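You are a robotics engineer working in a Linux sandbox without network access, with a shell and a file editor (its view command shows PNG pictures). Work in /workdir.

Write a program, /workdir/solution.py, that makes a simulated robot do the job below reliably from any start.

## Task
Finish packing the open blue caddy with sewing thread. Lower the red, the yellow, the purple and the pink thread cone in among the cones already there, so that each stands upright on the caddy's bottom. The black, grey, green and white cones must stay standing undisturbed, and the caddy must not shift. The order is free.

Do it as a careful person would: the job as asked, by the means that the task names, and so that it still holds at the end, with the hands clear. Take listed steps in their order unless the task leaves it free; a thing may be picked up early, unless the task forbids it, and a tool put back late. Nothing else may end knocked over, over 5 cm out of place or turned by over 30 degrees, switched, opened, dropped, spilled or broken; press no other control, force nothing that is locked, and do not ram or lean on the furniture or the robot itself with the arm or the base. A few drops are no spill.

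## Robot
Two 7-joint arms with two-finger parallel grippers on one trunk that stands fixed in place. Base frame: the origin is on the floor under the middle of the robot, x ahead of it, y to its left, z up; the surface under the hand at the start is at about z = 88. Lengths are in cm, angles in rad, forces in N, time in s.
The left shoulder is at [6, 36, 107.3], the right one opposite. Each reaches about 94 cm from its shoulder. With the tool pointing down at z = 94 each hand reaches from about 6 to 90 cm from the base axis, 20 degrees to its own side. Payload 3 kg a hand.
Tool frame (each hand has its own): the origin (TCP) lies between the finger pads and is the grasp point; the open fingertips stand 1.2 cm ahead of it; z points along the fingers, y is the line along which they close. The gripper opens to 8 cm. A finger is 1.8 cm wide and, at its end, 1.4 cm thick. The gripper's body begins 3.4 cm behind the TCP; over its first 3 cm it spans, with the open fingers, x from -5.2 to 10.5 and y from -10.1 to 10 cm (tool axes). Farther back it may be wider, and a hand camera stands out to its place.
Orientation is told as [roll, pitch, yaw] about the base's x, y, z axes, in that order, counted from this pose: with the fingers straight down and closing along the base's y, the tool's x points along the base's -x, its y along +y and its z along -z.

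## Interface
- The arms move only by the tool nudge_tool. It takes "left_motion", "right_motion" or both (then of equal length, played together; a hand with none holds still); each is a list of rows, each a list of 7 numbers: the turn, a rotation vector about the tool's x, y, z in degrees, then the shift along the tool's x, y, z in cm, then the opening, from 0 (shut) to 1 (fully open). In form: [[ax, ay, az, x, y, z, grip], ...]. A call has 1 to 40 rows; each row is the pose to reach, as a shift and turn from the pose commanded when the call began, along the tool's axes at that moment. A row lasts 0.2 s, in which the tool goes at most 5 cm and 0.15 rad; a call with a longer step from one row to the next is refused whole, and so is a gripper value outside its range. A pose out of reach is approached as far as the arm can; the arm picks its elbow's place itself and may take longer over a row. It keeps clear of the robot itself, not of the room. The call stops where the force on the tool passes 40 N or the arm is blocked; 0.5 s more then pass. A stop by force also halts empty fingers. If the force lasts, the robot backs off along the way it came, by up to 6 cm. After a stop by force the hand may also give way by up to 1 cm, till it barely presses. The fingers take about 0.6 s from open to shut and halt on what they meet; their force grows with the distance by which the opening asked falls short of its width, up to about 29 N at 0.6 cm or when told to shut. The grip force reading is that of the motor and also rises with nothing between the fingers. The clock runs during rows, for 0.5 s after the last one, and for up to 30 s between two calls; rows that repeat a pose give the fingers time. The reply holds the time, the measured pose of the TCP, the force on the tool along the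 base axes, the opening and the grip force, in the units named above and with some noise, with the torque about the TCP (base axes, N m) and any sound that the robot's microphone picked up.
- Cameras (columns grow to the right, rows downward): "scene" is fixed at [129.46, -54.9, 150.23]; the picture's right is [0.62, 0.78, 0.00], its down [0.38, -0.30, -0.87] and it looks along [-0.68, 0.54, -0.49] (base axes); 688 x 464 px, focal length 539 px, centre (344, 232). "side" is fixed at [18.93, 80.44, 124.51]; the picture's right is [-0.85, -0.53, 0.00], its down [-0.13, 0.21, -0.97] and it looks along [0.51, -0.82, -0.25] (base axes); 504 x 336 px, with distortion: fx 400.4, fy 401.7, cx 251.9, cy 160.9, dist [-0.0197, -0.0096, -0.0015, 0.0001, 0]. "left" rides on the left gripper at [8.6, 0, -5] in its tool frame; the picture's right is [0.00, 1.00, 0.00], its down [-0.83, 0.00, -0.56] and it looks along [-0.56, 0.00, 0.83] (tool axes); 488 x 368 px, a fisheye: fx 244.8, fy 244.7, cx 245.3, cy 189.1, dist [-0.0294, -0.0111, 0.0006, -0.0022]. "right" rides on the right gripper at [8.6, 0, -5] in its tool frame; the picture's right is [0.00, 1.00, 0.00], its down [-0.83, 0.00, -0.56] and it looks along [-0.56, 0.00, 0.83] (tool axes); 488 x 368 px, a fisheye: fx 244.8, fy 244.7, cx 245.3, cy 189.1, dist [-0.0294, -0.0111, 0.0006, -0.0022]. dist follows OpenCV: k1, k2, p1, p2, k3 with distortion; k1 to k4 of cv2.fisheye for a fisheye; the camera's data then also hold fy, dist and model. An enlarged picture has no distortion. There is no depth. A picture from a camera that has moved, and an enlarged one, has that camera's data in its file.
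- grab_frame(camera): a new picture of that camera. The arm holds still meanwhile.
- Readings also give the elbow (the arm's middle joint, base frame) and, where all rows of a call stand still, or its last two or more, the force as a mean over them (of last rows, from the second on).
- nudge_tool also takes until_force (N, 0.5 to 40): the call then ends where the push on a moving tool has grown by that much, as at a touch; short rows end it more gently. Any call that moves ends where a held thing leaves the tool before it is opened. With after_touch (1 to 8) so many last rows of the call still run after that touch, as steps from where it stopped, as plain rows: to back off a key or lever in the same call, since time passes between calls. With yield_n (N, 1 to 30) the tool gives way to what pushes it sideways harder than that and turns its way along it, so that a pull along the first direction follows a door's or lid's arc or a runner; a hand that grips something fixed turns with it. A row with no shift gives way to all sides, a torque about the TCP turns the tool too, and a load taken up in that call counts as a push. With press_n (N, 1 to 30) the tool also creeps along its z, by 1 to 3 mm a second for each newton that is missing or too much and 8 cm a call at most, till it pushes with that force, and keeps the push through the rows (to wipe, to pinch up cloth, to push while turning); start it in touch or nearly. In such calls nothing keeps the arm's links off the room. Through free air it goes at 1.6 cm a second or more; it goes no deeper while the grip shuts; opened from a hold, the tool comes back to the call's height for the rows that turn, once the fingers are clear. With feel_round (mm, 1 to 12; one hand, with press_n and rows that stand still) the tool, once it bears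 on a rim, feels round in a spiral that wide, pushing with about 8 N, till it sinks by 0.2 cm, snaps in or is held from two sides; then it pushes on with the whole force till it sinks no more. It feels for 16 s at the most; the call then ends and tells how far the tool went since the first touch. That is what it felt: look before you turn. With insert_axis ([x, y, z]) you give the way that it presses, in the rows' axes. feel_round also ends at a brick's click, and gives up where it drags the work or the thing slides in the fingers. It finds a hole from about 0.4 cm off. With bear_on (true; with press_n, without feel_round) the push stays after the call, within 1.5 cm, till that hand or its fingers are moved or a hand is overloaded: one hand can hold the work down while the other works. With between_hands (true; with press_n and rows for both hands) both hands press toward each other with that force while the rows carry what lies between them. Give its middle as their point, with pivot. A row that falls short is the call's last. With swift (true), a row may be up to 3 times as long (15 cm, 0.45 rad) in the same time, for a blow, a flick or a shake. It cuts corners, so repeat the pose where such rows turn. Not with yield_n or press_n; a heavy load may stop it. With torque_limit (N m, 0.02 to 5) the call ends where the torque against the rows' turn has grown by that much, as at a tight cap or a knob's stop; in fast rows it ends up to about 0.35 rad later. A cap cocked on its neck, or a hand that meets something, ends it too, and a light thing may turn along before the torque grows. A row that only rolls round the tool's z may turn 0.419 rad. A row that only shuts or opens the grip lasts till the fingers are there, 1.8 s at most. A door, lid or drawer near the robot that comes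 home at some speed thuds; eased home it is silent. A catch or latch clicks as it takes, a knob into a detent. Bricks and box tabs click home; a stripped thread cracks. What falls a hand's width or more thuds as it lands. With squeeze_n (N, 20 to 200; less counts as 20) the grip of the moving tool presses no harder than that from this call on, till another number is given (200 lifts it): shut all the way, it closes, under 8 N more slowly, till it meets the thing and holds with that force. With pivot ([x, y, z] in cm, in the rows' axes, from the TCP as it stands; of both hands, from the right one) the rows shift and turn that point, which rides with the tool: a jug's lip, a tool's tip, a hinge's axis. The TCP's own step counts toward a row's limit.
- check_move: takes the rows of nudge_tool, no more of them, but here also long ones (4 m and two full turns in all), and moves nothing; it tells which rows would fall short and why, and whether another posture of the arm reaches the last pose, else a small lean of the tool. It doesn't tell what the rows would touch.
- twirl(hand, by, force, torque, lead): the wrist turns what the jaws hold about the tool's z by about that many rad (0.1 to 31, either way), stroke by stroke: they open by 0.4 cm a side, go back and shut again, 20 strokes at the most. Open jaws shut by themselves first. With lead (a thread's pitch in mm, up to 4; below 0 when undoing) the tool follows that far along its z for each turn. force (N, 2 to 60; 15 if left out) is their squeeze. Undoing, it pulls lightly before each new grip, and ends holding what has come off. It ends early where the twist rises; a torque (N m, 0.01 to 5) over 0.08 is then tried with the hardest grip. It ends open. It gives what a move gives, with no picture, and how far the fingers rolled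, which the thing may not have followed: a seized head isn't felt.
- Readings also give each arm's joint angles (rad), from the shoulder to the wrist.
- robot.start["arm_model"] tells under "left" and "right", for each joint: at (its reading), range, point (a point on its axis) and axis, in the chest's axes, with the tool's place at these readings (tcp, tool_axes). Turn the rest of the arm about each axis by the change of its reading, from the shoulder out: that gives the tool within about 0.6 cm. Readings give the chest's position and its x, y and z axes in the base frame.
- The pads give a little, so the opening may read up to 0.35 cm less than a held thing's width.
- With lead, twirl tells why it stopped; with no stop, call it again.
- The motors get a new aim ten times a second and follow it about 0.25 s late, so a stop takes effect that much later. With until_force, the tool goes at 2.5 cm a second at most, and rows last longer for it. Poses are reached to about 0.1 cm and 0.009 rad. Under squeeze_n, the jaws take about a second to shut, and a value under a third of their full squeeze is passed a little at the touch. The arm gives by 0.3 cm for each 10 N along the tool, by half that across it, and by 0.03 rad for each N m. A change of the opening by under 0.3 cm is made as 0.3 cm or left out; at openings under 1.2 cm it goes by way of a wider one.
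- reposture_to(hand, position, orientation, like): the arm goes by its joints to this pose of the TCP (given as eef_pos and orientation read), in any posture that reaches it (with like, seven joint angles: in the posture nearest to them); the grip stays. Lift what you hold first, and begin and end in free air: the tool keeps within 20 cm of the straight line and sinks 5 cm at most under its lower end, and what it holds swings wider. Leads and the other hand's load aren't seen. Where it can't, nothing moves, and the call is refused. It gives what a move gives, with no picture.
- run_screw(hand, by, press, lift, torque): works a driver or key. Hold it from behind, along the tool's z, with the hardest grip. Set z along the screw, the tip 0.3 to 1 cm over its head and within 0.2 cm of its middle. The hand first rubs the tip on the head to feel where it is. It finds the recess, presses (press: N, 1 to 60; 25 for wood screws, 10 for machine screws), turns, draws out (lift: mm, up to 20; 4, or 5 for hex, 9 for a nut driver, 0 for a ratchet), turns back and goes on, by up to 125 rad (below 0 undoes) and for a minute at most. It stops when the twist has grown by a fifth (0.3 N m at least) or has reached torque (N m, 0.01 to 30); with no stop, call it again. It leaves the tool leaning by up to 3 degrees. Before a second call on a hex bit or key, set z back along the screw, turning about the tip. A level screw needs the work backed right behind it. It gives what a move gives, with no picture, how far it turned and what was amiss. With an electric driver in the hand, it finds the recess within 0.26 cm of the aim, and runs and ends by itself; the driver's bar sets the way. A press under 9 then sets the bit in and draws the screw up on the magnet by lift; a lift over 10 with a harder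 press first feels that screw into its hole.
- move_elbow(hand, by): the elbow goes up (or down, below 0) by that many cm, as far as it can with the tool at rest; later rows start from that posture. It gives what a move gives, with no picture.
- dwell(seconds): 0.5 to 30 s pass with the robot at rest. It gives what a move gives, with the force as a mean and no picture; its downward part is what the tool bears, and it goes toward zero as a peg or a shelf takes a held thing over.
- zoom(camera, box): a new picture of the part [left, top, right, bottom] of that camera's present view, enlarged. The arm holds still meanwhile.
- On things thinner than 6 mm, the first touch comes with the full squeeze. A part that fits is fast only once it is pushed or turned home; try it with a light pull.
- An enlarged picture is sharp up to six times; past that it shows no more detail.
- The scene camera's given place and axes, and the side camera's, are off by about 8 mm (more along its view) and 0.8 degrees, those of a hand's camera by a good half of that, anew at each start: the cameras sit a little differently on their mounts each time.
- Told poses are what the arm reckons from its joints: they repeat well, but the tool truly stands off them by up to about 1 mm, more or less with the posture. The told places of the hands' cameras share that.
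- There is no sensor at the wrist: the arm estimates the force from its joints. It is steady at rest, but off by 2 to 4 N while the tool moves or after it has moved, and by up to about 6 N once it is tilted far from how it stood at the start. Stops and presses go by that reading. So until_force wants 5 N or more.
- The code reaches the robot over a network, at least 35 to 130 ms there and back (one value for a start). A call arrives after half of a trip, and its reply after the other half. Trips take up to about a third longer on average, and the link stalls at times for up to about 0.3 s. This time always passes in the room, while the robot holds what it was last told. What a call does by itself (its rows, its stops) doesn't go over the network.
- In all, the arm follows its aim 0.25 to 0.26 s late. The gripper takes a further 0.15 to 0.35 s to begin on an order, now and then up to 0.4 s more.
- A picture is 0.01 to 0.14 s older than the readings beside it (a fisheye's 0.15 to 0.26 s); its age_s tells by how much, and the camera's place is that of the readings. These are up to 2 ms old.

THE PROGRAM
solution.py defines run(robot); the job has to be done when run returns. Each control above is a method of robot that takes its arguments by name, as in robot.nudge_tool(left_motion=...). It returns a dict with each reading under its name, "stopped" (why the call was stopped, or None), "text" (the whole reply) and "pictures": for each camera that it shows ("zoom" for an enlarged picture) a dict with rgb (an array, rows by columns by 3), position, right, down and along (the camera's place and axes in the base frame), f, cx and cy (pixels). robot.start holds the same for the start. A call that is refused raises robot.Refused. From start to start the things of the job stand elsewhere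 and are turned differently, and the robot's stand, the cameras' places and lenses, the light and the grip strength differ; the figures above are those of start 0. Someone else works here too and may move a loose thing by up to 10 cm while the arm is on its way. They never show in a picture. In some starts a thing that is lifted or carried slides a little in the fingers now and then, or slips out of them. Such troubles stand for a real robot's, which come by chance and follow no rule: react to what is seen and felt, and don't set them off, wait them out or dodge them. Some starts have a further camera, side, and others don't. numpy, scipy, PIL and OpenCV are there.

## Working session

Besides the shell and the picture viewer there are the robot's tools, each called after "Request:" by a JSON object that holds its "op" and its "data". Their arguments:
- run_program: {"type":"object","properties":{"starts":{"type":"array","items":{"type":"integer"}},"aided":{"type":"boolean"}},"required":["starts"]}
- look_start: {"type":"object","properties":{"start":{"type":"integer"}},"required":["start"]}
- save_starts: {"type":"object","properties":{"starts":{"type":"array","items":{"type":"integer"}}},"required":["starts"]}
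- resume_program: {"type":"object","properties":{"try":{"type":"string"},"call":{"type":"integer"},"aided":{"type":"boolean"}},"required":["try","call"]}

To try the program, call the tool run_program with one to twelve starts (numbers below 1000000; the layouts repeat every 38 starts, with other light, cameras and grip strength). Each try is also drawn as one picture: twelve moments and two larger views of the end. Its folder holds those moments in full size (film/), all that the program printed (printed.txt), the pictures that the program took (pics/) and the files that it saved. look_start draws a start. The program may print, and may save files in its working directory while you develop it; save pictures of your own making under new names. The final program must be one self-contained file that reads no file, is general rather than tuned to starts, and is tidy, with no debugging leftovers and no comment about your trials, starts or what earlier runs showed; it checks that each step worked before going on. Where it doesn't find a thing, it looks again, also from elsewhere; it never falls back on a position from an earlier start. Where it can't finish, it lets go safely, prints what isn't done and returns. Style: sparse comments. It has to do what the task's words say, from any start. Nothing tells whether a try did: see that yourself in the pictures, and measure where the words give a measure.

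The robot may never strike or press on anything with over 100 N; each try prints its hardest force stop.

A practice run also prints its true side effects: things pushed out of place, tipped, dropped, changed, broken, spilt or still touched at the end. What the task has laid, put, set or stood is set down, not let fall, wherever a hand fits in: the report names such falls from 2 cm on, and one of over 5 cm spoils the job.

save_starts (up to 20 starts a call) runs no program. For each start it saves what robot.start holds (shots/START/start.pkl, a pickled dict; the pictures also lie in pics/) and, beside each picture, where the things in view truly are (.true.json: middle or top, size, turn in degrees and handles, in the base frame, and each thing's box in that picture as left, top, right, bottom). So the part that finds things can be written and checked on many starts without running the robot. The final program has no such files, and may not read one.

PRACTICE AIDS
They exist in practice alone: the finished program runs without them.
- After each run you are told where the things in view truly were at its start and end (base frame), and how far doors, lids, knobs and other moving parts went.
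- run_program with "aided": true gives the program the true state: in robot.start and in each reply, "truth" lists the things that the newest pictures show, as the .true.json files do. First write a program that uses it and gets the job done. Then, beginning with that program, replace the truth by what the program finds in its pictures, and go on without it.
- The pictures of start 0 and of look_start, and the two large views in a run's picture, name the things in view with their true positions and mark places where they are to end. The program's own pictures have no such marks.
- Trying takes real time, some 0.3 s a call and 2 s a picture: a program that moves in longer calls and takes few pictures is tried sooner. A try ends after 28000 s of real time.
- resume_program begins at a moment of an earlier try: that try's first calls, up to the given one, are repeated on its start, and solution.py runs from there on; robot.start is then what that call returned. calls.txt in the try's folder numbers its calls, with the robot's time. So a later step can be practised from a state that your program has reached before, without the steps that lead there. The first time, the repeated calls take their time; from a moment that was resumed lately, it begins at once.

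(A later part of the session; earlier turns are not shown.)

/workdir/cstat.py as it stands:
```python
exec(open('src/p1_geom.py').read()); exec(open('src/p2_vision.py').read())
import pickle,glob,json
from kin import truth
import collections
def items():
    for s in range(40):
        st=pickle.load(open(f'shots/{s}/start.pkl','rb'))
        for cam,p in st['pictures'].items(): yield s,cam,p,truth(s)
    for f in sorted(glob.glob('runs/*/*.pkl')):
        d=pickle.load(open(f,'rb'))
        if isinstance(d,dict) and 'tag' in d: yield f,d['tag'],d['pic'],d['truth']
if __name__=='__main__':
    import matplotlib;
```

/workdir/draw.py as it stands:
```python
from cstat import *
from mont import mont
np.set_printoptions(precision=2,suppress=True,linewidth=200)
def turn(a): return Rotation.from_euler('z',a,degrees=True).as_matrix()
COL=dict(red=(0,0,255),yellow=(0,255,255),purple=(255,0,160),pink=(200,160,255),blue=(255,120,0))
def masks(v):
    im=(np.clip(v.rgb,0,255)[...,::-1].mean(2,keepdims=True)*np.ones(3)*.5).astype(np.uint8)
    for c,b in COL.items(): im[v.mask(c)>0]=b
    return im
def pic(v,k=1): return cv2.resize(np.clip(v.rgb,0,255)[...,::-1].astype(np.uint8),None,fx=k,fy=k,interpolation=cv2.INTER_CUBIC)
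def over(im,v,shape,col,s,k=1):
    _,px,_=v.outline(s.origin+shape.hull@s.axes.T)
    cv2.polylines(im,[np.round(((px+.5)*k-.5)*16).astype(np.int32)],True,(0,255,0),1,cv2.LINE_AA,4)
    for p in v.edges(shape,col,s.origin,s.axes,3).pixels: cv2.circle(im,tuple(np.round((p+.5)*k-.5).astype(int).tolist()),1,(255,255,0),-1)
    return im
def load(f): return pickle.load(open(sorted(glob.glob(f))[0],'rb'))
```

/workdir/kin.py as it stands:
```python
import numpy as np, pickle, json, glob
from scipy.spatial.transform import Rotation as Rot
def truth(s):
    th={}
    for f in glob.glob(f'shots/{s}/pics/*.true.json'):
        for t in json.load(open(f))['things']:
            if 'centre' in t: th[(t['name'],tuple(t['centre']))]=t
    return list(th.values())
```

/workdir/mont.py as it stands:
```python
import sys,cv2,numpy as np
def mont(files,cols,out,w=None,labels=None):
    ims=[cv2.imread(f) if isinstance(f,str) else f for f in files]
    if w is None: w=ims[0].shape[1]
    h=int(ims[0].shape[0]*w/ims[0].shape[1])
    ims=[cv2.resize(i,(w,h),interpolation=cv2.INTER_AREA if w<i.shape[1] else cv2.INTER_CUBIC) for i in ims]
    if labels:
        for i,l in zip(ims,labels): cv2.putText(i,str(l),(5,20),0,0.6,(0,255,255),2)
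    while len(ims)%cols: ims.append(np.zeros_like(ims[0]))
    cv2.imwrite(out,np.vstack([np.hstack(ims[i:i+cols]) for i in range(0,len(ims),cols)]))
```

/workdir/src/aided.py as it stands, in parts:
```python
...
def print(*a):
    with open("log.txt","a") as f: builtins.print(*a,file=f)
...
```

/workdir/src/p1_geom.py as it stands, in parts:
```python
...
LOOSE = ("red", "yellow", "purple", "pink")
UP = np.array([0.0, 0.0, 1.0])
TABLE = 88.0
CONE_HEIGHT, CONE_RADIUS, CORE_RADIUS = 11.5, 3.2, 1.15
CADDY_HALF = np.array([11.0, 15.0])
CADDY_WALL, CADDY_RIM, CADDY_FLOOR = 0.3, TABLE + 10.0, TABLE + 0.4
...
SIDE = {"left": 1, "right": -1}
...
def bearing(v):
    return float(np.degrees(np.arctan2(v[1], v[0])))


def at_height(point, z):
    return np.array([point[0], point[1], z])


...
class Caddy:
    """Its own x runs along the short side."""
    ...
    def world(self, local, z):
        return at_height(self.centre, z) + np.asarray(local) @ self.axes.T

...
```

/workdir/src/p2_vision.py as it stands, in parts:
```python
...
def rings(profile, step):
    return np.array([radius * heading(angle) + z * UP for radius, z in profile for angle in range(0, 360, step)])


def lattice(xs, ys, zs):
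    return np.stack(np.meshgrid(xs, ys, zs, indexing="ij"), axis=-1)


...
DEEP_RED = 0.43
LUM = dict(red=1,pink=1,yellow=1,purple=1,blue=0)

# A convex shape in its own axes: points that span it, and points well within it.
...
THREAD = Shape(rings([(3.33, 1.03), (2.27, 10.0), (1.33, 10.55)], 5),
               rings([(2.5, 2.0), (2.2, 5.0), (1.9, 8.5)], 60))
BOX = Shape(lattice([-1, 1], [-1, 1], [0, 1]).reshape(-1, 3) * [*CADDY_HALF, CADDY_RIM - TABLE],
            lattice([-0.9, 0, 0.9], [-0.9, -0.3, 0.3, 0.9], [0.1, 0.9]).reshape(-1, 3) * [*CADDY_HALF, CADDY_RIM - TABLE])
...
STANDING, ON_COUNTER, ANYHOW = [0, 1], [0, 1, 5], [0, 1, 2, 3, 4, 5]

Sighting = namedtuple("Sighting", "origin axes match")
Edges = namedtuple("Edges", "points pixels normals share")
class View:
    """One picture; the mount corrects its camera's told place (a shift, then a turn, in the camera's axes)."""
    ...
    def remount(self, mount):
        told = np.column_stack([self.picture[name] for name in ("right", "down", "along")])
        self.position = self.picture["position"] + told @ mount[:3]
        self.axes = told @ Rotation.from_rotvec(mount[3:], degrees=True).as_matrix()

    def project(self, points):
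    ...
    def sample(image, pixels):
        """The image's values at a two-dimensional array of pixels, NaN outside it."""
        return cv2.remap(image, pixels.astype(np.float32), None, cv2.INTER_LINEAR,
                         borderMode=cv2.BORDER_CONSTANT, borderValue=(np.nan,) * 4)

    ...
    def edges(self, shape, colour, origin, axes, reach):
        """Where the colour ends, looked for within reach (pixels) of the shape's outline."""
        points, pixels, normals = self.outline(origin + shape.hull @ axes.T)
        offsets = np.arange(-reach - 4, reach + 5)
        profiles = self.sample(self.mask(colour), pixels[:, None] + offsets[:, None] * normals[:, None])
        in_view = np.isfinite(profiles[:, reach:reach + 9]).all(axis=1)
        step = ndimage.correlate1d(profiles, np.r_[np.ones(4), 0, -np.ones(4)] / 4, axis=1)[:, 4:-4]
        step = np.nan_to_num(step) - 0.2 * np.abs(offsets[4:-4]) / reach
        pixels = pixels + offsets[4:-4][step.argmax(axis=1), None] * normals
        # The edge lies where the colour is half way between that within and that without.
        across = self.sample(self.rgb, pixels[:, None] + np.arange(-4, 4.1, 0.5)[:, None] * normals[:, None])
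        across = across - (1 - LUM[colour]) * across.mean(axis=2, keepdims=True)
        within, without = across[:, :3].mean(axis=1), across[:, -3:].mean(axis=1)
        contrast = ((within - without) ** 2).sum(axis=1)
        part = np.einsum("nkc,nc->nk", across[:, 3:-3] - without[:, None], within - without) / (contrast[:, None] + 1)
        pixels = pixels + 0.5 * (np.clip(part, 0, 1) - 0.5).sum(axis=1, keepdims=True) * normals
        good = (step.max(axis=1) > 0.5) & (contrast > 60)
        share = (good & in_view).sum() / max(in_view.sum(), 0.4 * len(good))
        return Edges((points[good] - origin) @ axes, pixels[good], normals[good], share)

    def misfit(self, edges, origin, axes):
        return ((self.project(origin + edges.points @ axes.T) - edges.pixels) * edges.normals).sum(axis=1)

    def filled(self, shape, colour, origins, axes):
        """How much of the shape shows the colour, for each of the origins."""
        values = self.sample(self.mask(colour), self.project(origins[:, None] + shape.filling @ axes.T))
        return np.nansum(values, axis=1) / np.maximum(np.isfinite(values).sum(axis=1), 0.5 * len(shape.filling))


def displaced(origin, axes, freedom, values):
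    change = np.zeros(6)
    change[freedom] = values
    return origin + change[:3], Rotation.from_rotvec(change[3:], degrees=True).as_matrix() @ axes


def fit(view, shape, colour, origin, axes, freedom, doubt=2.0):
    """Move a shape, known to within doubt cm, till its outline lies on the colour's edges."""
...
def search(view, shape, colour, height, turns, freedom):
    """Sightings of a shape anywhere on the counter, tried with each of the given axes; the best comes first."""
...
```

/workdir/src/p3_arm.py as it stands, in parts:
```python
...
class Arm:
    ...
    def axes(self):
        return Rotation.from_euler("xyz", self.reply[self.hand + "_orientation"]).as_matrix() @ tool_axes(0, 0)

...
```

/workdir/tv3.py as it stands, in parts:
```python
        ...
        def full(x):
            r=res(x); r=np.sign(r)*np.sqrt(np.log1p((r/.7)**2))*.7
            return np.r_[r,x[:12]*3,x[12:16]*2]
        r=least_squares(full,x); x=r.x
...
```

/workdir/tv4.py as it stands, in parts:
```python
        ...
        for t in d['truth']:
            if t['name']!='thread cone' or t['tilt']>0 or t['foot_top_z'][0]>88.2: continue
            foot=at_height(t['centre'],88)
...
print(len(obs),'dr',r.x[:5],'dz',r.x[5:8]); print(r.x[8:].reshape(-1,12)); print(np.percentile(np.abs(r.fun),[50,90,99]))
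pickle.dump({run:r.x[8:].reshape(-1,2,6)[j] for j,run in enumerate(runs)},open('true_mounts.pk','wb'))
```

View /workdir/v/m.png

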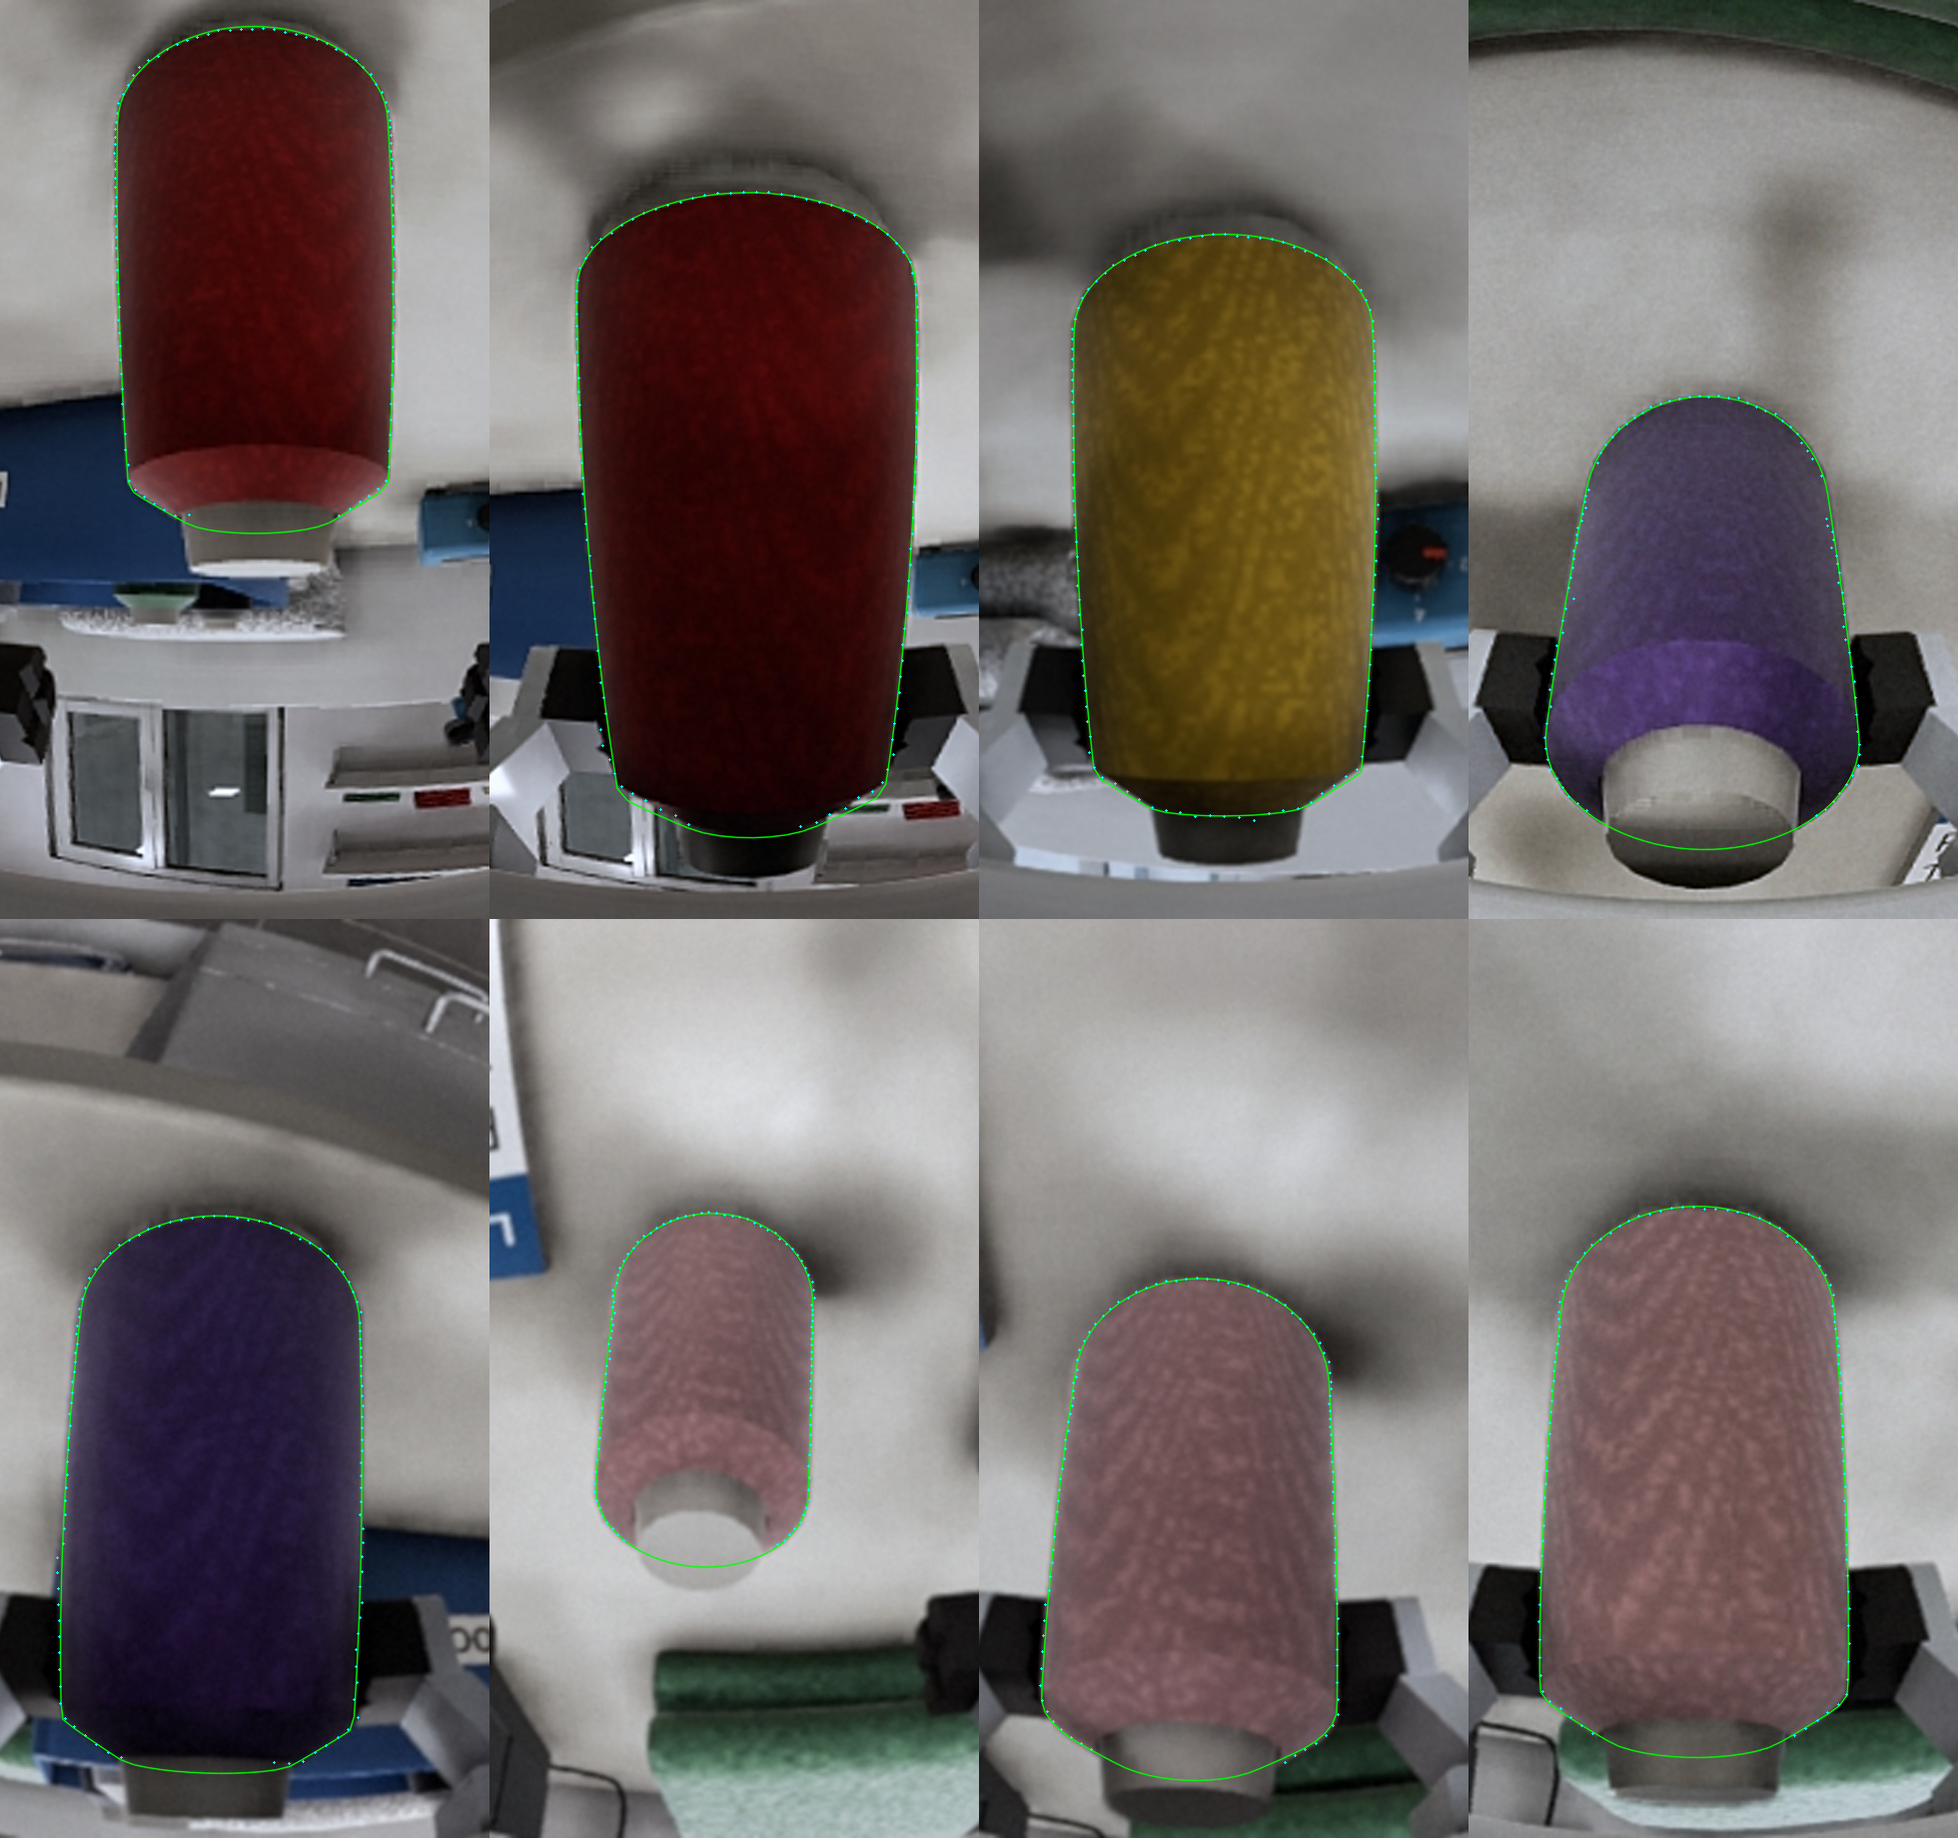

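```bash
cd /workdir && cat > tv5.py <<'E'
from draw import *
LUM.update({c:.3 for c in LOOSE})
M=pickle.load(open('true_mounts.pk','rb'))
for lum in (0,.15,.3):
  LUM['blue']=lum; allobs=[]
  for run in M:
    s=int(run.split('start')[1]); C=np.array([t['centre'] for t in truth(s) if t['name']=='thread cone']); c=at_height(C[C[:,2]>94].mean(0),TABLE)
    for h in (0,1):
        obs=[]
        for f in sorted(glob.glob(run+'/*.pkl')):
            d=pickle.load(open(f,'rb'))
            if d['tag'] not in('calib','packed','survey') or (d['hand']=='right')!=h: continue
            v=View(d['pic'],M[run][h]); b=fit(v,BOX,'blue',c,np.eye(3),ANYHOW,1); e=v.edges(BOX,'blue',b.origin,b.axes,3); k=e.points[:,2]>9.9
            obs.append((v,c,Edges(e.points[k],e.pixels[k],e.normals[k],0)))
        allobs.append(obs)
  def res(p,obs): return np.concatenate([v.misfit(e._replace(points=e.points*[1+p[0]/11,1+p[1]/15,1+p[2]/10]),c,np.eye(3)) for v,c,e in obs])
  r=least_squares(res,np.zeros(3),loss='cauchy',f_scale=.7,args=(sum(allobs,[]),)); print(lum,r.x,np.percentile(np.abs(r.fun),[50,90]))
  print('  per camera median',np.array([np.median(res(r.x,o)) for o in allobs]))
E
python3 tv5.py
```

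```text
0 [ 0.02  0.01 -0.08] [0.55 1.6 ]
  per camera median [ 0.05  0.18  0.75 -0.05 -0.36 -0.26 -0.94  0.16 -0.    0.4  -0.66  0.01]
0.15 [-0.04 -0.07 -0.06] [0.56 1.62]
  per camera median [ 0.01  0.22  0.98  0.07 -0.26 -0.22 -0.91  0.21  0.02  0.51 -0.71 -0.02]
0.3 [-0.09 -0.12 -0.05] [0.58 1.6 ]
  per camera median [ 0.13  0.1   0.9   0.14 -0.24 -0.16 -0.84  0.25  0.01  0.5  -0.71  0.  ]
```

```bash
cd /workdir && sed -i 's/return np.r_\[r,x\[:12\]\*3,x\[12:16\]\*2\]/return np.r_[r*float(sys.argv[4]),x[:12]\/np.tile([.35,.35,.55,.27,.27,.27],2),x[12:16]\/float(sys.argv[5])]/' tv3.py && for a in ".3 0 1 .3 .3|.3 0 1 .15 .3" ".3 0 1 .3 .05|.3 0 2 .15 .2"; do IFS='|' read p q <<< "$a"; (python3 tv3.py $p > /tmp/a1 &  python3 tv3.py $q > /tmp/a2; wait); echo "$p"; tail -6 /tmp/a1 | grep -v -E "above|shut"; echo "$q"; tail -6 /tmp/a2| grep -v -E "above|shut"; done; head -6 /tmp/a2
```

```text
.3 0 1 .3 .3
near 25 mean [0.   0.02 0.   0.82] std [0.09 0.14 0.   0.07] max [0.22 0.42 0.  ] minmatch 0.59
around 25 mean [ 0.01 -0.02  0.    0.77] std [0.09 0.14 0.   0.08] max [0.23 0.39 0.  ] minmatch 0.62
held 24 mean [ 0.02 -0.11  0.21  0.86 -0.4   0.57] std [0.09 0.13 0.12 0.05 0.96 0.72] max [0.3  0.34 0.48] minmatch 0.74
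packed 24 mean [-0.01 -0.04  0.02  0.93] std [0.09 0.11 0.11 0.06] max [0.18 0.32 0.23] minmatch 0.7
.3 0 1 .15 .3
near 25 mean [-0.    0.02  0.    0.83] std [0.1  0.13 0.   0.07] max [0.2  0.33 0.  ] minmatch 0.58
around 25 mean [ 0.01 -0.01  0.    0.81] std [0.11 0.13 0.   0.08] max [0.2  0.29 0.  ] minmatch 0.63
held 24 mean [ 0.02 -0.1   0.19  0.86 -0.4   0.59] std [0.11 0.14 0.11 0.05 0.95 0.72] max [0.28 0.3  0.47] minmatch 0.74
packed 24 mean [ 0.01 -0.03 -0.    0.93] std [0.1  0.12 0.22 0.06] max [0.17 0.36 0.5 ] minmatch 0.7
.3 0 1 .3 .05
near 25 mean [0.   0.01 0.   0.82] std [0.09 0.13 0.   0.07] max [0.23 0.37 0.  ] minmatch 0.59
around 25 mean [ 0.01 -0.02  0.    0.8 ] std [0.09 0.14 0.   0.08] max [0.24 0.33 0.  ] minmatch 0.62
held 24 mean [ 0.02 -0.11  0.2   0.86 -0.41  0.58] std [0.1  0.13 0.12 0.05 0.96 0.72] max [0.31 0.35 0.5 ] minmatch 0.74
packed 24 mean [ 0.   -0.04  0.01  0.93] std [0.09 0.11 0.11 0.06] max [0.16 0.31 0.24] minmatch 0.7
.3 0 2 .15 .2
near 25 mean [-0.    0.01  0.    0.82] std [0.09 0.14 0.   0.06] max [0.2  0.43 0.  ] minmatch 0.59
around 25 mean [ 0.01 -0.02  0.    0.78] std [0.1  0.15 0.   0.08] max [0.22 0.4  0.  ] minmatch 0.62
held 24 mean [ 0.02 -0.12  0.2   0.86 -0.41  0.58] std [0.11 0.14 0.12 0.05 0.93 0.71] max [0.3  0.33 0.47] minmatch 0.74
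packed 24 mean [ 0.   -0.03  0.02  0.93] std [0.1  0.11 0.21 0.06] max [0.18 0.33 0.55] minmatch 0.7
start2 22 [-0.22 -0.07 -0.65  0.07 -0.08 -0.  ] [-0.18  0.14  0.13  0.02 -0.04 -0.03] [ 0.01 -0.11  0.   -0.15] caddy [ 0.03 -0.07] -0.01 res [0.44 1.36]
start6 28 [ 0.21  0.2  -0.29 -0.16  0.12  0.02] [ 0.58  0.34 -0.45 -0.18  0.21 -0.26] [-0.03 -0.06  0.04 -0.04] caddy [-0.07 -0.02] -0.15 res [0.6  2.11]
start11 29 [-0.35  0.23  0.24 -0.13  0.05  0.  ] [ 0.37 -0.07  0.87  0.07  0.04 -0.43] [ 0.   -0.13  0.02 -0.14] caddy [ 0.06 -0.1 ] -0.24 res [0.49 1.66]
start13 20 [ 0.52  0.15 -0.24 -0.05  0.21  0.23] [ 0.51 -0.25 -0.36  0.14  0.2  -0.11] [ 0.02 -0.04  0.01 -0.08] caddy [ 0.08 -0.04] 0.04 res [0.61 2.47]
start27 24 [ 0.31 -0.17 -0.18  0.05 -0.01 -0.05] [ 0.31  0.36 -0.2  -0.04  0.12  0.12] [ 0.04 -0.12  0.03 -0.06] caddy [-0.06 -0.11] 0.21 res [0.64 1.77]
start28 24 [-0.07  0.17 -0.96  0.02 -0.02  0.14] [ 0.22  0.35 -0.05 -0.17  0.21 -0.01] [ 0.01 -0.16 -0.02 -0.04] caddy [ 0.13 -0.02] 0.12 res [0.52 1.74]
```

```bash
cd /workdir && python3 - <<'E'
s=open('src/p2_vision.py').read()
s=s.replace("LUM = dict(red=1,pink=1,yellow=1,purple=1,blue=0)\n","")
s=s.replace("across = across - (1 - LUM[colour]) * across.mean(axis=2, keepdims=True)","across -= (1.0 if colour == \"blue\" else 0.7) * across.mean(axis=2, keepdims=True)")
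s=s.replace('''

def displaced(''','''
    def disc(self, centres, radius):
        """From -1 to 1, how plainly a level disc is lighter than what surrounds it, for each of the centres."""
        within, without = (self.sample(self.rgb.mean(axis=2), self.project(centres[:, None] + rings([(r, 0)], 15)))
                           for r in (radius - 0.15, radius + 0.15))
        return np.nan_to_num(np.tanh((within - without) / 25)).mean(axis=1)


def displaced(''')
s+='''

def cones_in_caddy(views, caddy, count):
    """(foot, plainness) of the likeliest cones of any colour, told by the circles of their tips and shoulders."""
    room = CADDY_HALF - CONE_RADIUS + 0.4
    spots = lattice(np.arange(-room[0], room[0], 0.15), np.arange(-room[1], room[1], 0.15), [0]).reshape(-1, 3)
    feet = caddy.world(spots[:, :2], CADDY_FLOOR)
    plainness = np.mean([view.disc(feet + z * UP, radius) for view in views
                         for radius, z in ((CORE_RADIUS, CONE_HEIGHT), (2.27, 10.0))], axis=0)
    found = []
    for _ in range(count):
        peak = plainness.argmax()
        found.append((feet[peak], float(plainness[peak])))
        plainness[np.linalg.norm(feet - feet[peak], axis=1) < 5.5] = -1
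    return found


def calibrate(views, things):
    """Adjust the hand cameras' mounts and the things' places till all outlines agree; returns the mounts.

    views lists (hand, view) pairs; things holds a Sighting for each colour and is brought up to date."""
    def unpack(values):
        mounts = dict(zip(SIDE, values[:12].reshape(2, 6)))
        for hand, view in views:
            view.remount(mounts[hand])
        return mounts, {colour: displaced(thing.origin, thing.axes, ON_COUNTER, change * [1, 1, colour == "blue"])
                        for (colour, thing), change in zip(things.items(), values[12:].reshape(-1, 3))}

    def residuals(values):
        poses = unpack(values)[1]
        misfits = np.concatenate([view.misfit(edges, *poses[colour]) for view, colour, edges in outlines])
        softened = 0.2 * np.sign(misfits) * np.sqrt(np.log1p((misfits / 0.7) ** 2))
        return np.r_[softened, values[:12] / np.tile(MOUNT_DOUBT, 2), 0.05 * values[12:]]

    values = np.zeros(12 + 3 * len(things))
    for doubt in (2.5, 0.7):
        outlines = []
        for colour, pose in unpack(values)[1].items():
            shape, freedom = (BOX, ANYHOW) if colour == "blue" else (THREAD, [0, 1, 2])
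            for _, view in views:
                seen = fit(view, shape, colour, *pose, freedom, doubt)
                if seen.match > 0.6 and np.linalg.norm(seen.origin - view.position) < 60:
                    edges = view.edges(shape, colour, seen.origin, seen.axes, 3)
                    # The caddy's foot fades into its shadow, and a cone's core hides part of its shoulder.
                    sharp = (edges.points[:, 2] > 9.9) == (colour == "blue")
                    sharp &= np.abs(view.misfit(edges, seen.origin, seen.axes)) < 2
                    outlines.append((view, colour, Edges(*(part[sharp] for part in edges[:3]), edges.share)))
        values = least_squares(residuals, values).x
    mounts, poses = unpack(values)
    things.update({colour: Sighting(*pose, things[colour].match) for colour, pose in poses.items()})
    return mounts
'''
s=s.replace('''Sighting = namedtuple(''','''MOUNT_DOUBT = [0.35, 0.35, 0.55, 0.27, 0.27, 0.27]

Sighting = namedtuple(''')
open('src/p2_vision.py','w').write(s)
E
cat > tv6.py <<'E'
from draw import *
import time
runs=sorted(glob.glob('runs/00[67]*'))
for run in runs:
    s=int(run.split('start')[1]); C=np.array([t['centre'] for t in truth(s) if t['name']=='thread cone']); c=at_height(C[C[:,2]>94].mean(0),TABLE)
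    D=[pickle.load(open(f,'rb')) for f in sorted(glob.glob(run+'/*.pkl'))]
    V=[(d['hand'],View(d['pic'])) for d in D if d['tag'] in('survey','calib')]
    things={'blue':Sighting(c+[.5,.5,0],turn(1),1)}
    for col in LOOSE:
        things[col]=max(((S[0],v) for h,v in V[:2] for S in [search(v,THREAD,col,TABLE,[np.eye(3)],STANDING)] if S),key=lambda a:a[0].match/np.linalg.norm(a[0].origin-a[1].position))[0]
    t0=time.time(); M=calibrate(V,things); t1=time.time()
    b=things['blue']; cad=Caddy(*b.origin[:2],bearing(b.axes[:,0]))
    F=cones_in_caddy([V[4][1],V[7][1]],cad,5)
    print(run[9:],f'{t1-t0:.1f}s {time.time()-t1:.1f}s',b.origin-c,round(cad.yaw,2),[f'{np.linalg.norm((C-f)[:,:2],axis=1).min():.2f}/{p:.2f}' for f,p in F],[round(np.linalg.norm((C-things[k].origin)[:,:2],axis=1).min(),2).item() for k in LOOSE])
    for d in D:
        if d['tag']!='packed': continue
        v=View(d['pic'],M[d['hand']]); T=np.array([t['centre'] for t in d['truth'] if t['name']=='thread cone' and t['centre'][2]>94])
        F=cones_in_caddy([v],cad,len(T)+1)
        print('   ',' '.join(f'{np.linalg.norm((T-f)[:,:2],axis=1).min():.2f}/{p:.2f}' for f,p in F))
    for col in LOOSE:
        f=max(T,key=lambda t:v.filled(THREAD,col,at_height(t,88.4)[None],np.eye(3))[0]); f=at_height(f,88.4)
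        a=fit(v,THREAD,col,f+[.5,.5,0],np.eye(3),STANDING,1.5); b=fit(v,THREAD,col,a.origin,np.eye(3),[0,1,2,3,4],1)
        print('      ',col,(a.origin-f)[:2],round(a.match,2),b.origin-f,round(b.match,2),round(np.degrees(np.arccos(b.axes[2,2])),1))
E
python3 tv6.py
```

```text
start2 3.0s 0.5s [ 0.03 -0.07  0.  ] 0.02 ['0.12/0.96', '0.12/0.89', '0.12/0.83', '0.12/0.62', '5.53/0.24'] [0.04, 0.1, 0.08, 0.11]
    0.12/0.97 0.12/0.94 0.12/0.85 0.04/0.62 0.12/0.48 5.48/0.21
    0.12/0.94 0.04/0.84 0.12/0.81 0.03/0.66 0.04/0.64 0.12/0.60 5.66/0.22
    0.05/0.99 0.08/0.98 0.12/0.93 0.18/0.87 0.04/0.67 0.03/0.65 0.12/0.58 5.68/0.17
    0.08/0.94 0.12/0.94 0.07/0.92 0.04/0.86 0.21/0.74 0.03/0.67 0.04/0.65 0.12/0.61 5.57/0.08
       red [ 0.07 -0.03] 1.0 [ 0.02 -0.01 -0.84] 1.0 2.2
       yellow [0.01 0.05] 1.0 [ 0.02  0.08 -0.56] 1.0 1.0
       purple [-0.02 -0.03] 1.0 [-0.05  0.04  0.12] 1.0 0.6
       pink [-0.12 -0.01] 0.96 [-0.09  0.06 -0.16] 1.0 1.0
start6 3.0s 0.5s [-0.08 -0.02  0.  ] -0.1 ['0.26/0.92', '0.16/0.88', '0.12/0.82', '0.09/0.65', '7.16/0.21'] [0.07, 0.07, 0.18, 0.29]
    0.19/0.98 0.12/0.94 0.16/0.89 0.12/0.88 0.10/0.64 6.55/0.20
    0.19/0.97 0.26/0.93 0.31/0.89 0.15/0.82 0.09/0.64 0.19/0.57 6.62/0.22
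    0.19/0.97 0.26/0.93 0.25/0.91 0.31/0.87 0.15/0.84 0.09/0.65 0.19/0.60 5.76/0.22
    0.19/0.98 0.12/0.96 0.10/0.95 0.16/0.90 0.12/0.90 0.22/0.77 0.10/0.65 0.07/0.60 5.51/0.10
       red [-0.06 -0.06] 1.0 [-0.02 -0.08 -0.38] 1.0 1.1
       yellow [-0.14 -0.06] 0.99 [-0.08 -0.04 -0.61] 1.0 1.9
       purple [-0.08 -0.1 ] 0.89 [-0.05  0.    0.39] 0.88 0.3
       pink [-0.05 -0.07] 0.99 [-0.04 -0.06 -0.54] 1.0 1.0
start11 2.7s 0.5s [ 0.06 -0.1   0.  ] -0.14 ['0.17/0.95', '0.14/0.90', '0.04/0.82', '0.09/0.64', '7.20/0.22'] [0.14, 0.14, 0.06, 0.06]
    0.17/0.95 0.14/0.91 0.04/0.88 0.03/0.76 0.09/0.66 6.48/0.26
    0.17/0.95 0.14/0.92 0.14/0.82 0.03/0.73 0.09/0.66 0.13/0.62 5.56/0.24
    0.17/0.95 0.18/0.92 0.14/0.92 0.14/0.84 0.12/0.73 0.13/0.69 0.19/0.66 5.42/0.25
    0.07/0.98 0.17/0.96 0.04/0.95 0.04/0.91 0.14/0.90 0.03/0.81 0.09/0.69 0.10/0.65 5.46/0.20
       red [0.07 0.04] 1.0 [ 0.05  0.01 -0.33] 1.0 1.1
       yellow [-0.05 -0.02] 1.0 [ 0.02 -0.02 -0.38] 1.0 1.5
       purple [-0.01 -0.02] 0.91 [-0.07 -0.03 -0.25] 0.91 1.1
       pink [-0.05 -0.09] 0.97 [-0.12 -0.09 -0.38] 0.95 0.9
start13 5.0s 0.5s [ 0.06 -0.06  0.  ] -0.06 ['0.06/0.92', '0.05/0.87', '0.20/0.77', '0.20/0.62', '6.20/0.24'] [0.15, 0.08, 0.02, 0.05]
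    0.12/0.94 0.18/0.90 0.05/0.86 0.14/0.77 0.08/0.66 6.29/0.24
    0.19/0.98 0.05/0.93 0.20/0.83 0.33/0.79 0.40/0.66 0.30/0.60 5.31/0.27
    0.39/0.97 0.35/0.93 0.25/0.91 0.35/0.87 0.46/0.80 0.36/0.68 0.53/0.66 5.31/0.25
    0.05/0.96 0.16/0.96 0.10/0.93 0.18/0.89 0.17/0.88 0.02/0.83 0.09/0.67 0.09/0.59 5.46/0.16
       red [-0.06  0.  ] 1.0 [-0.09  0.02 -0.83] 1.0 1.7
       yellow [-0.23 -0.03] 0.99 [-0.24 -0.04 -0.89] 1.0 1.9
       purple [ 0.02 -0.03] 1.0 [-0.07 -0.03 -0.3 ] 1.0 1.5
       pink [-0.11 -0.11] 0.81 [-0.18 -0.13 -0.14] 0.81 0.5
start27 4.8s 0.5s [-0.05 -0.13  0.  ] 0.12 ['0.17/0.96', '0.21/0.88', '0.13/0.82', '0.07/0.63', '5.52/0.23'] [0.19, 0.14, 0.12, 0.09]
    0.17/0.95 0.21/0.89 0.13/0.85 0.15/0.71 0.07/0.61 6.50/0.25
    0.21/0.97 0.03/0.95 0.21/0.89 0.13/0.87 0.10/0.72 0.07/0.66 6.50/0.24
    0.18/0.98 0.17/0.97 0.21/0.96 0.21/0.90 0.13/0.88 0.15/0.77 0.07/0.66 5.63/0.21
    0.21/0.99 0.26/0.98 0.24/0.98 0.30/0.91 0.23/0.87 0.15/0.78 0.24/0.70 0.07/0.65 5.51/0.14
       red [-0.2  -0.07] 1.0 [-0.14 -0.07 -0.49] 1.0 1.6
       yellow [-0.21 -0.08] 0.96 [-0.24 -0.09 -0.89] 0.99 2.1
       purple [-0.1  -0.09] 0.98 [-0.18 -0.12 -0.37] 0.98 1.5
       pink [-0.13 -0.19] 0.72 [-1.2  -0.89 -0.12] 0.69 7.8
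start28 5.8s 0.5s [ 0.12 -0.02  0.  ] 0.1 ['0.15/0.95', '0.10/0.85', '0.12/0.84', '0.12/0.63', '5.40/0.23'] [0.09, 0.03, 0.14, 0.23]
    0.16/0.94 0.17/0.93 0.12/0.88 0.09/0.81 0.14/0.61 5.40/0.23
    0.15/0.98 0.17/0.96 0.10/0.89 0.11/0.81 0.20/0.66 0.12/0.66 5.55/0.27
    0.17/0.96 0.16/0.96 0.12/0.88 0.09/0.85 0.20/0.66 0.14/0.65 0.16/0.57 5.72/0.19
    0.15/0.98 0.08/0.96 0.17/0.95 0.10/0.94 0.12/0.80 0.08/0.68 0.12/0.66 0.20/0.64 5.48/0.13
       red [ 0.03 -0.08] 1.0 [ 0.01 -0.09 -0.2 ] 1.0 0.6
       yellow [ 0.15 -0.06] 0.96 [ 0.15 -0.07 -0.54] 0.96 1.2
       purple [ 0.07 -0.05] 0.82 [0.05 0.04 0.27] 0.82 0.3
       pink [ 0.06 -0.07] 1.0 [ 0.1  -0.03 -0.24] 1.0 0.9
```

```bash
cd /workdir && (python3 tplan.py 95 32 1 31 > /tmp/a1; python3 tplan.py 92 32 >> /tmp/a1) & (cd /workdir; python3 tplan.py 89 32 > /tmp/a2; python3 tplan.py 86 32 >> /tmp/a2); wait; cat /tmp/a1 /tmp/a2; cd /workdir; python3 - <<'E'
from kin import truth
import numpy as np
for s in range(38):
    C=np.array([t['centre'] for t in truth(s) if t['name']=='thread cone']); c=C[C[:,2]>94].mean(0)
    print(s,c[:2].round(0).tolist(),sorted(C[C[:,2]<94][:,:2].round(0).astype(int).tolist(),key=lambda p:-p[1]),end=' ; ' if s%2==0 else '\n')
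E
```

```text
32 90 3s r[ 1.5 -0.1] l-45 d1.8 y185/202 c7.5/1.0 s-0.0 | l[-0.1  7.1] l-40 d1.8 y-207/-170 c14.2/0.3 s-0.8 | r[-0.  -7.2] l-35 d1.8 y186/168 c1.5/0.5 s-0.5 | l[-6.1  1.6] l30 d2.4 y-7/5 c2.7/0.7 s0.3
1 68 4s r[ 5.9 -0. ] l0 d2.4 y8/27 c2.5/1.2 s1.0 | l[0.  5.7] l0 d2.4 y-7/-13 c5.6/1.7 s1.1 | r[-0.  -5.7] l-40 d1.8 y184/175 c1.5/0.7 s-0.4 | l[-5.9 -0. ] l20 d2.4 y-11/-34 c1.5/1.0 s0.6
31 85 4s r[ 5.1 -0.3] l40 d2.4 y25/2 c4.5/1.3 s0.5 | l[-0.1  5.8] l-20 d2.4 y-207/-172 c7.3/1.2 s0.6 | r[-0.2 -6.1] l15 d2.4 y5/10 c2.7/0.8 s0.6 | l[-5.8 -0.1] l30 d2.4 y-0/-28 c1.5/0.9 s0.4
32 90 4s l[-0.   6.9] l-40 d1.8 y-207/-170 c14.2/0.4 s-0.6 | r[ 0.2 -6.6] l-35 d1.8 y185/168 c7.7/1.0 s0.0 | l[-6.6 -3.5] l30 d1.8 y-7/-38 c2.8/0.6 s-0.1 | r[-6.5  3.5] l25 d1.8 y6/36 c1.5/0.6 s-0.2
32 90 4s RELAY B [61.2  8.4] spot [-0.4  7.3] | r[-0.2 -7.2] l-35 d2.4 y185/168 c6.9/0.5 s-0.2 | l[-6.6  3.5] l25 d1.8 y-7/-34 c1.5/0.6 s-0.2 | r[-6.6 -3.5] l25 d2.4 y6/41 c1.5/0.3 s-0.3
32 90 4s RELAY A [92.1 25.6] spot [-0.2 11.2] | RELAY D [ 74.5 -30.5] spot [-1.  -6.8] | l[-6.7  3.6] l20 d1.8 y-27/-34 c14.4/0.5 s-0.1 | r[-7.  -3.4] l25 d1.8 y6/32 c1.5/0.4 s-0.5
0 [62.0, -2.0] [[91, 32], [55, 18], [69, -32], [54, -40]] ; 1 [68.0, -2.0] [[63, 29], [90, 20], [73, -27], [96, -29]]
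2 [84.0, 3.0] [[89, 44], [56, 24], [77, -18], [58, -20]] ; 3 [80.0, -8.0] [[87, 20], [64, -4], [83, -31], [93, -32]]
4 [81.0, -2.0] [[86, 27], [55, 11], [59, -28], [72, -36]] ; 5 [85.0, -2.0] [[58, 39], [91, 31], [61, -25], [83, -49]]
6 [75.0, -6.0] [[84, 27], [61, 17], [64, -34], [80, -36]] ; 7 [84.0, 3.0] [[91, 39], [84, 23], [74, -18], [88, -21]]
8 [75.0, -13.0] [[54, 31], [61, 17], [54, -18], [89, -50]] ; 9 [73.0, 3.0] [[80, 30], [65, 27], [67, -19], [85, -19]]
10 [85.0, -2.0] [[91, 37], [54, 28], [82, -33], [83, -46]] ; 11 [79.0, -7.0] [[67, 21], [86, 16], [56, -12], [71, -33]]
12 [79.0, -7.0] [[90, 25], [56, 16], [60, -21], [80, -27]] ; 13 [80.0, -9.0] [[66, 38], [96, 30], [60, -21], [83, -35]]
14 [84.0, -2.0] [[92, 44], [63, 22], [78, -26], [93, -45]] ; 15 [64.0, -2.0] [[90, 34], [59, 19], [93, -20], [60, -28]]
16 [83.0, -7.0] [[91, 29], [72, 17], [63, -19], [85, -48]] ; 17 [75.0, -3.0] [[59, 22], [89, 22], [61, -26], [83, -46]]
18 [75.0, -17.0] [[89, 22], [59, 20], [63, -40], [90, -56]] ; 19 [66.0, -2.0] [[58, 40], [53, 19], [78, -28], [53, -34]]
20 [69.0, -2.0] [[56, 27], [88, 27], [73, -23], [63, -28]] ; 21 [82.0, -7.0] [[85, 16], [59, 10], [88, -31], [84, -41]]
22 [68.0, 3.0] [[90, 34], [55, 30], [59, -19], [69, -25]] ; 23 [75.0, -9.0] [[70, 27], [70, 17], [56, -16], [87, -40]]
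24 [79.0, -7.0] [[54, 14], [76, 14], [76, -32], [57, -33]] ; 25 [83.0, -2.0] [[59, 25], [69, 25], [82, -23], [65, -28]]
26 [67.0, -2.0] [[55, 45], [68, 22], [62, -28], [71, -33]] ; 27 [83.0, -2.0] [[94, 33], [84, 21], [59, -21], [83, -33]]
28 [82.0, 3.0] [[86, 31], [75, 26], [86, -24], [98, -39]] ; 29 [75.0, -14.0] [[76, 24], [56, 16], [73, -41], [90, -49]]
30 [81.0, -2.0] [[76, 27], [60, 21], [84, -37], [84, -50]] ; 31 [85.0, -2.0] [[94, 35], [62, 8], [66, -8], [86, -30]]
32 [90.0, -2.0] [[92, 26], [61, 8], [93, -27], [74, -30]] ; 33 [75.0, -6.0] [[92, 31], [54, 12], [80, -33], [89, -47]]
34 [67.0, -2.0] [[89, 40], [55, 24], [90, -19], [64, -36]] ; 35 [84.0, -2.0] [[91, 34], [59, 24], [61, -9], [90, -44]]
36 [66.0, -2.0] [[90, 37], [54, 26], [53, -27], [86, -33]] ; 37 [64.0, -2.0] [[56, 41], [86, 24], [76, -23], [64, -30]]
```

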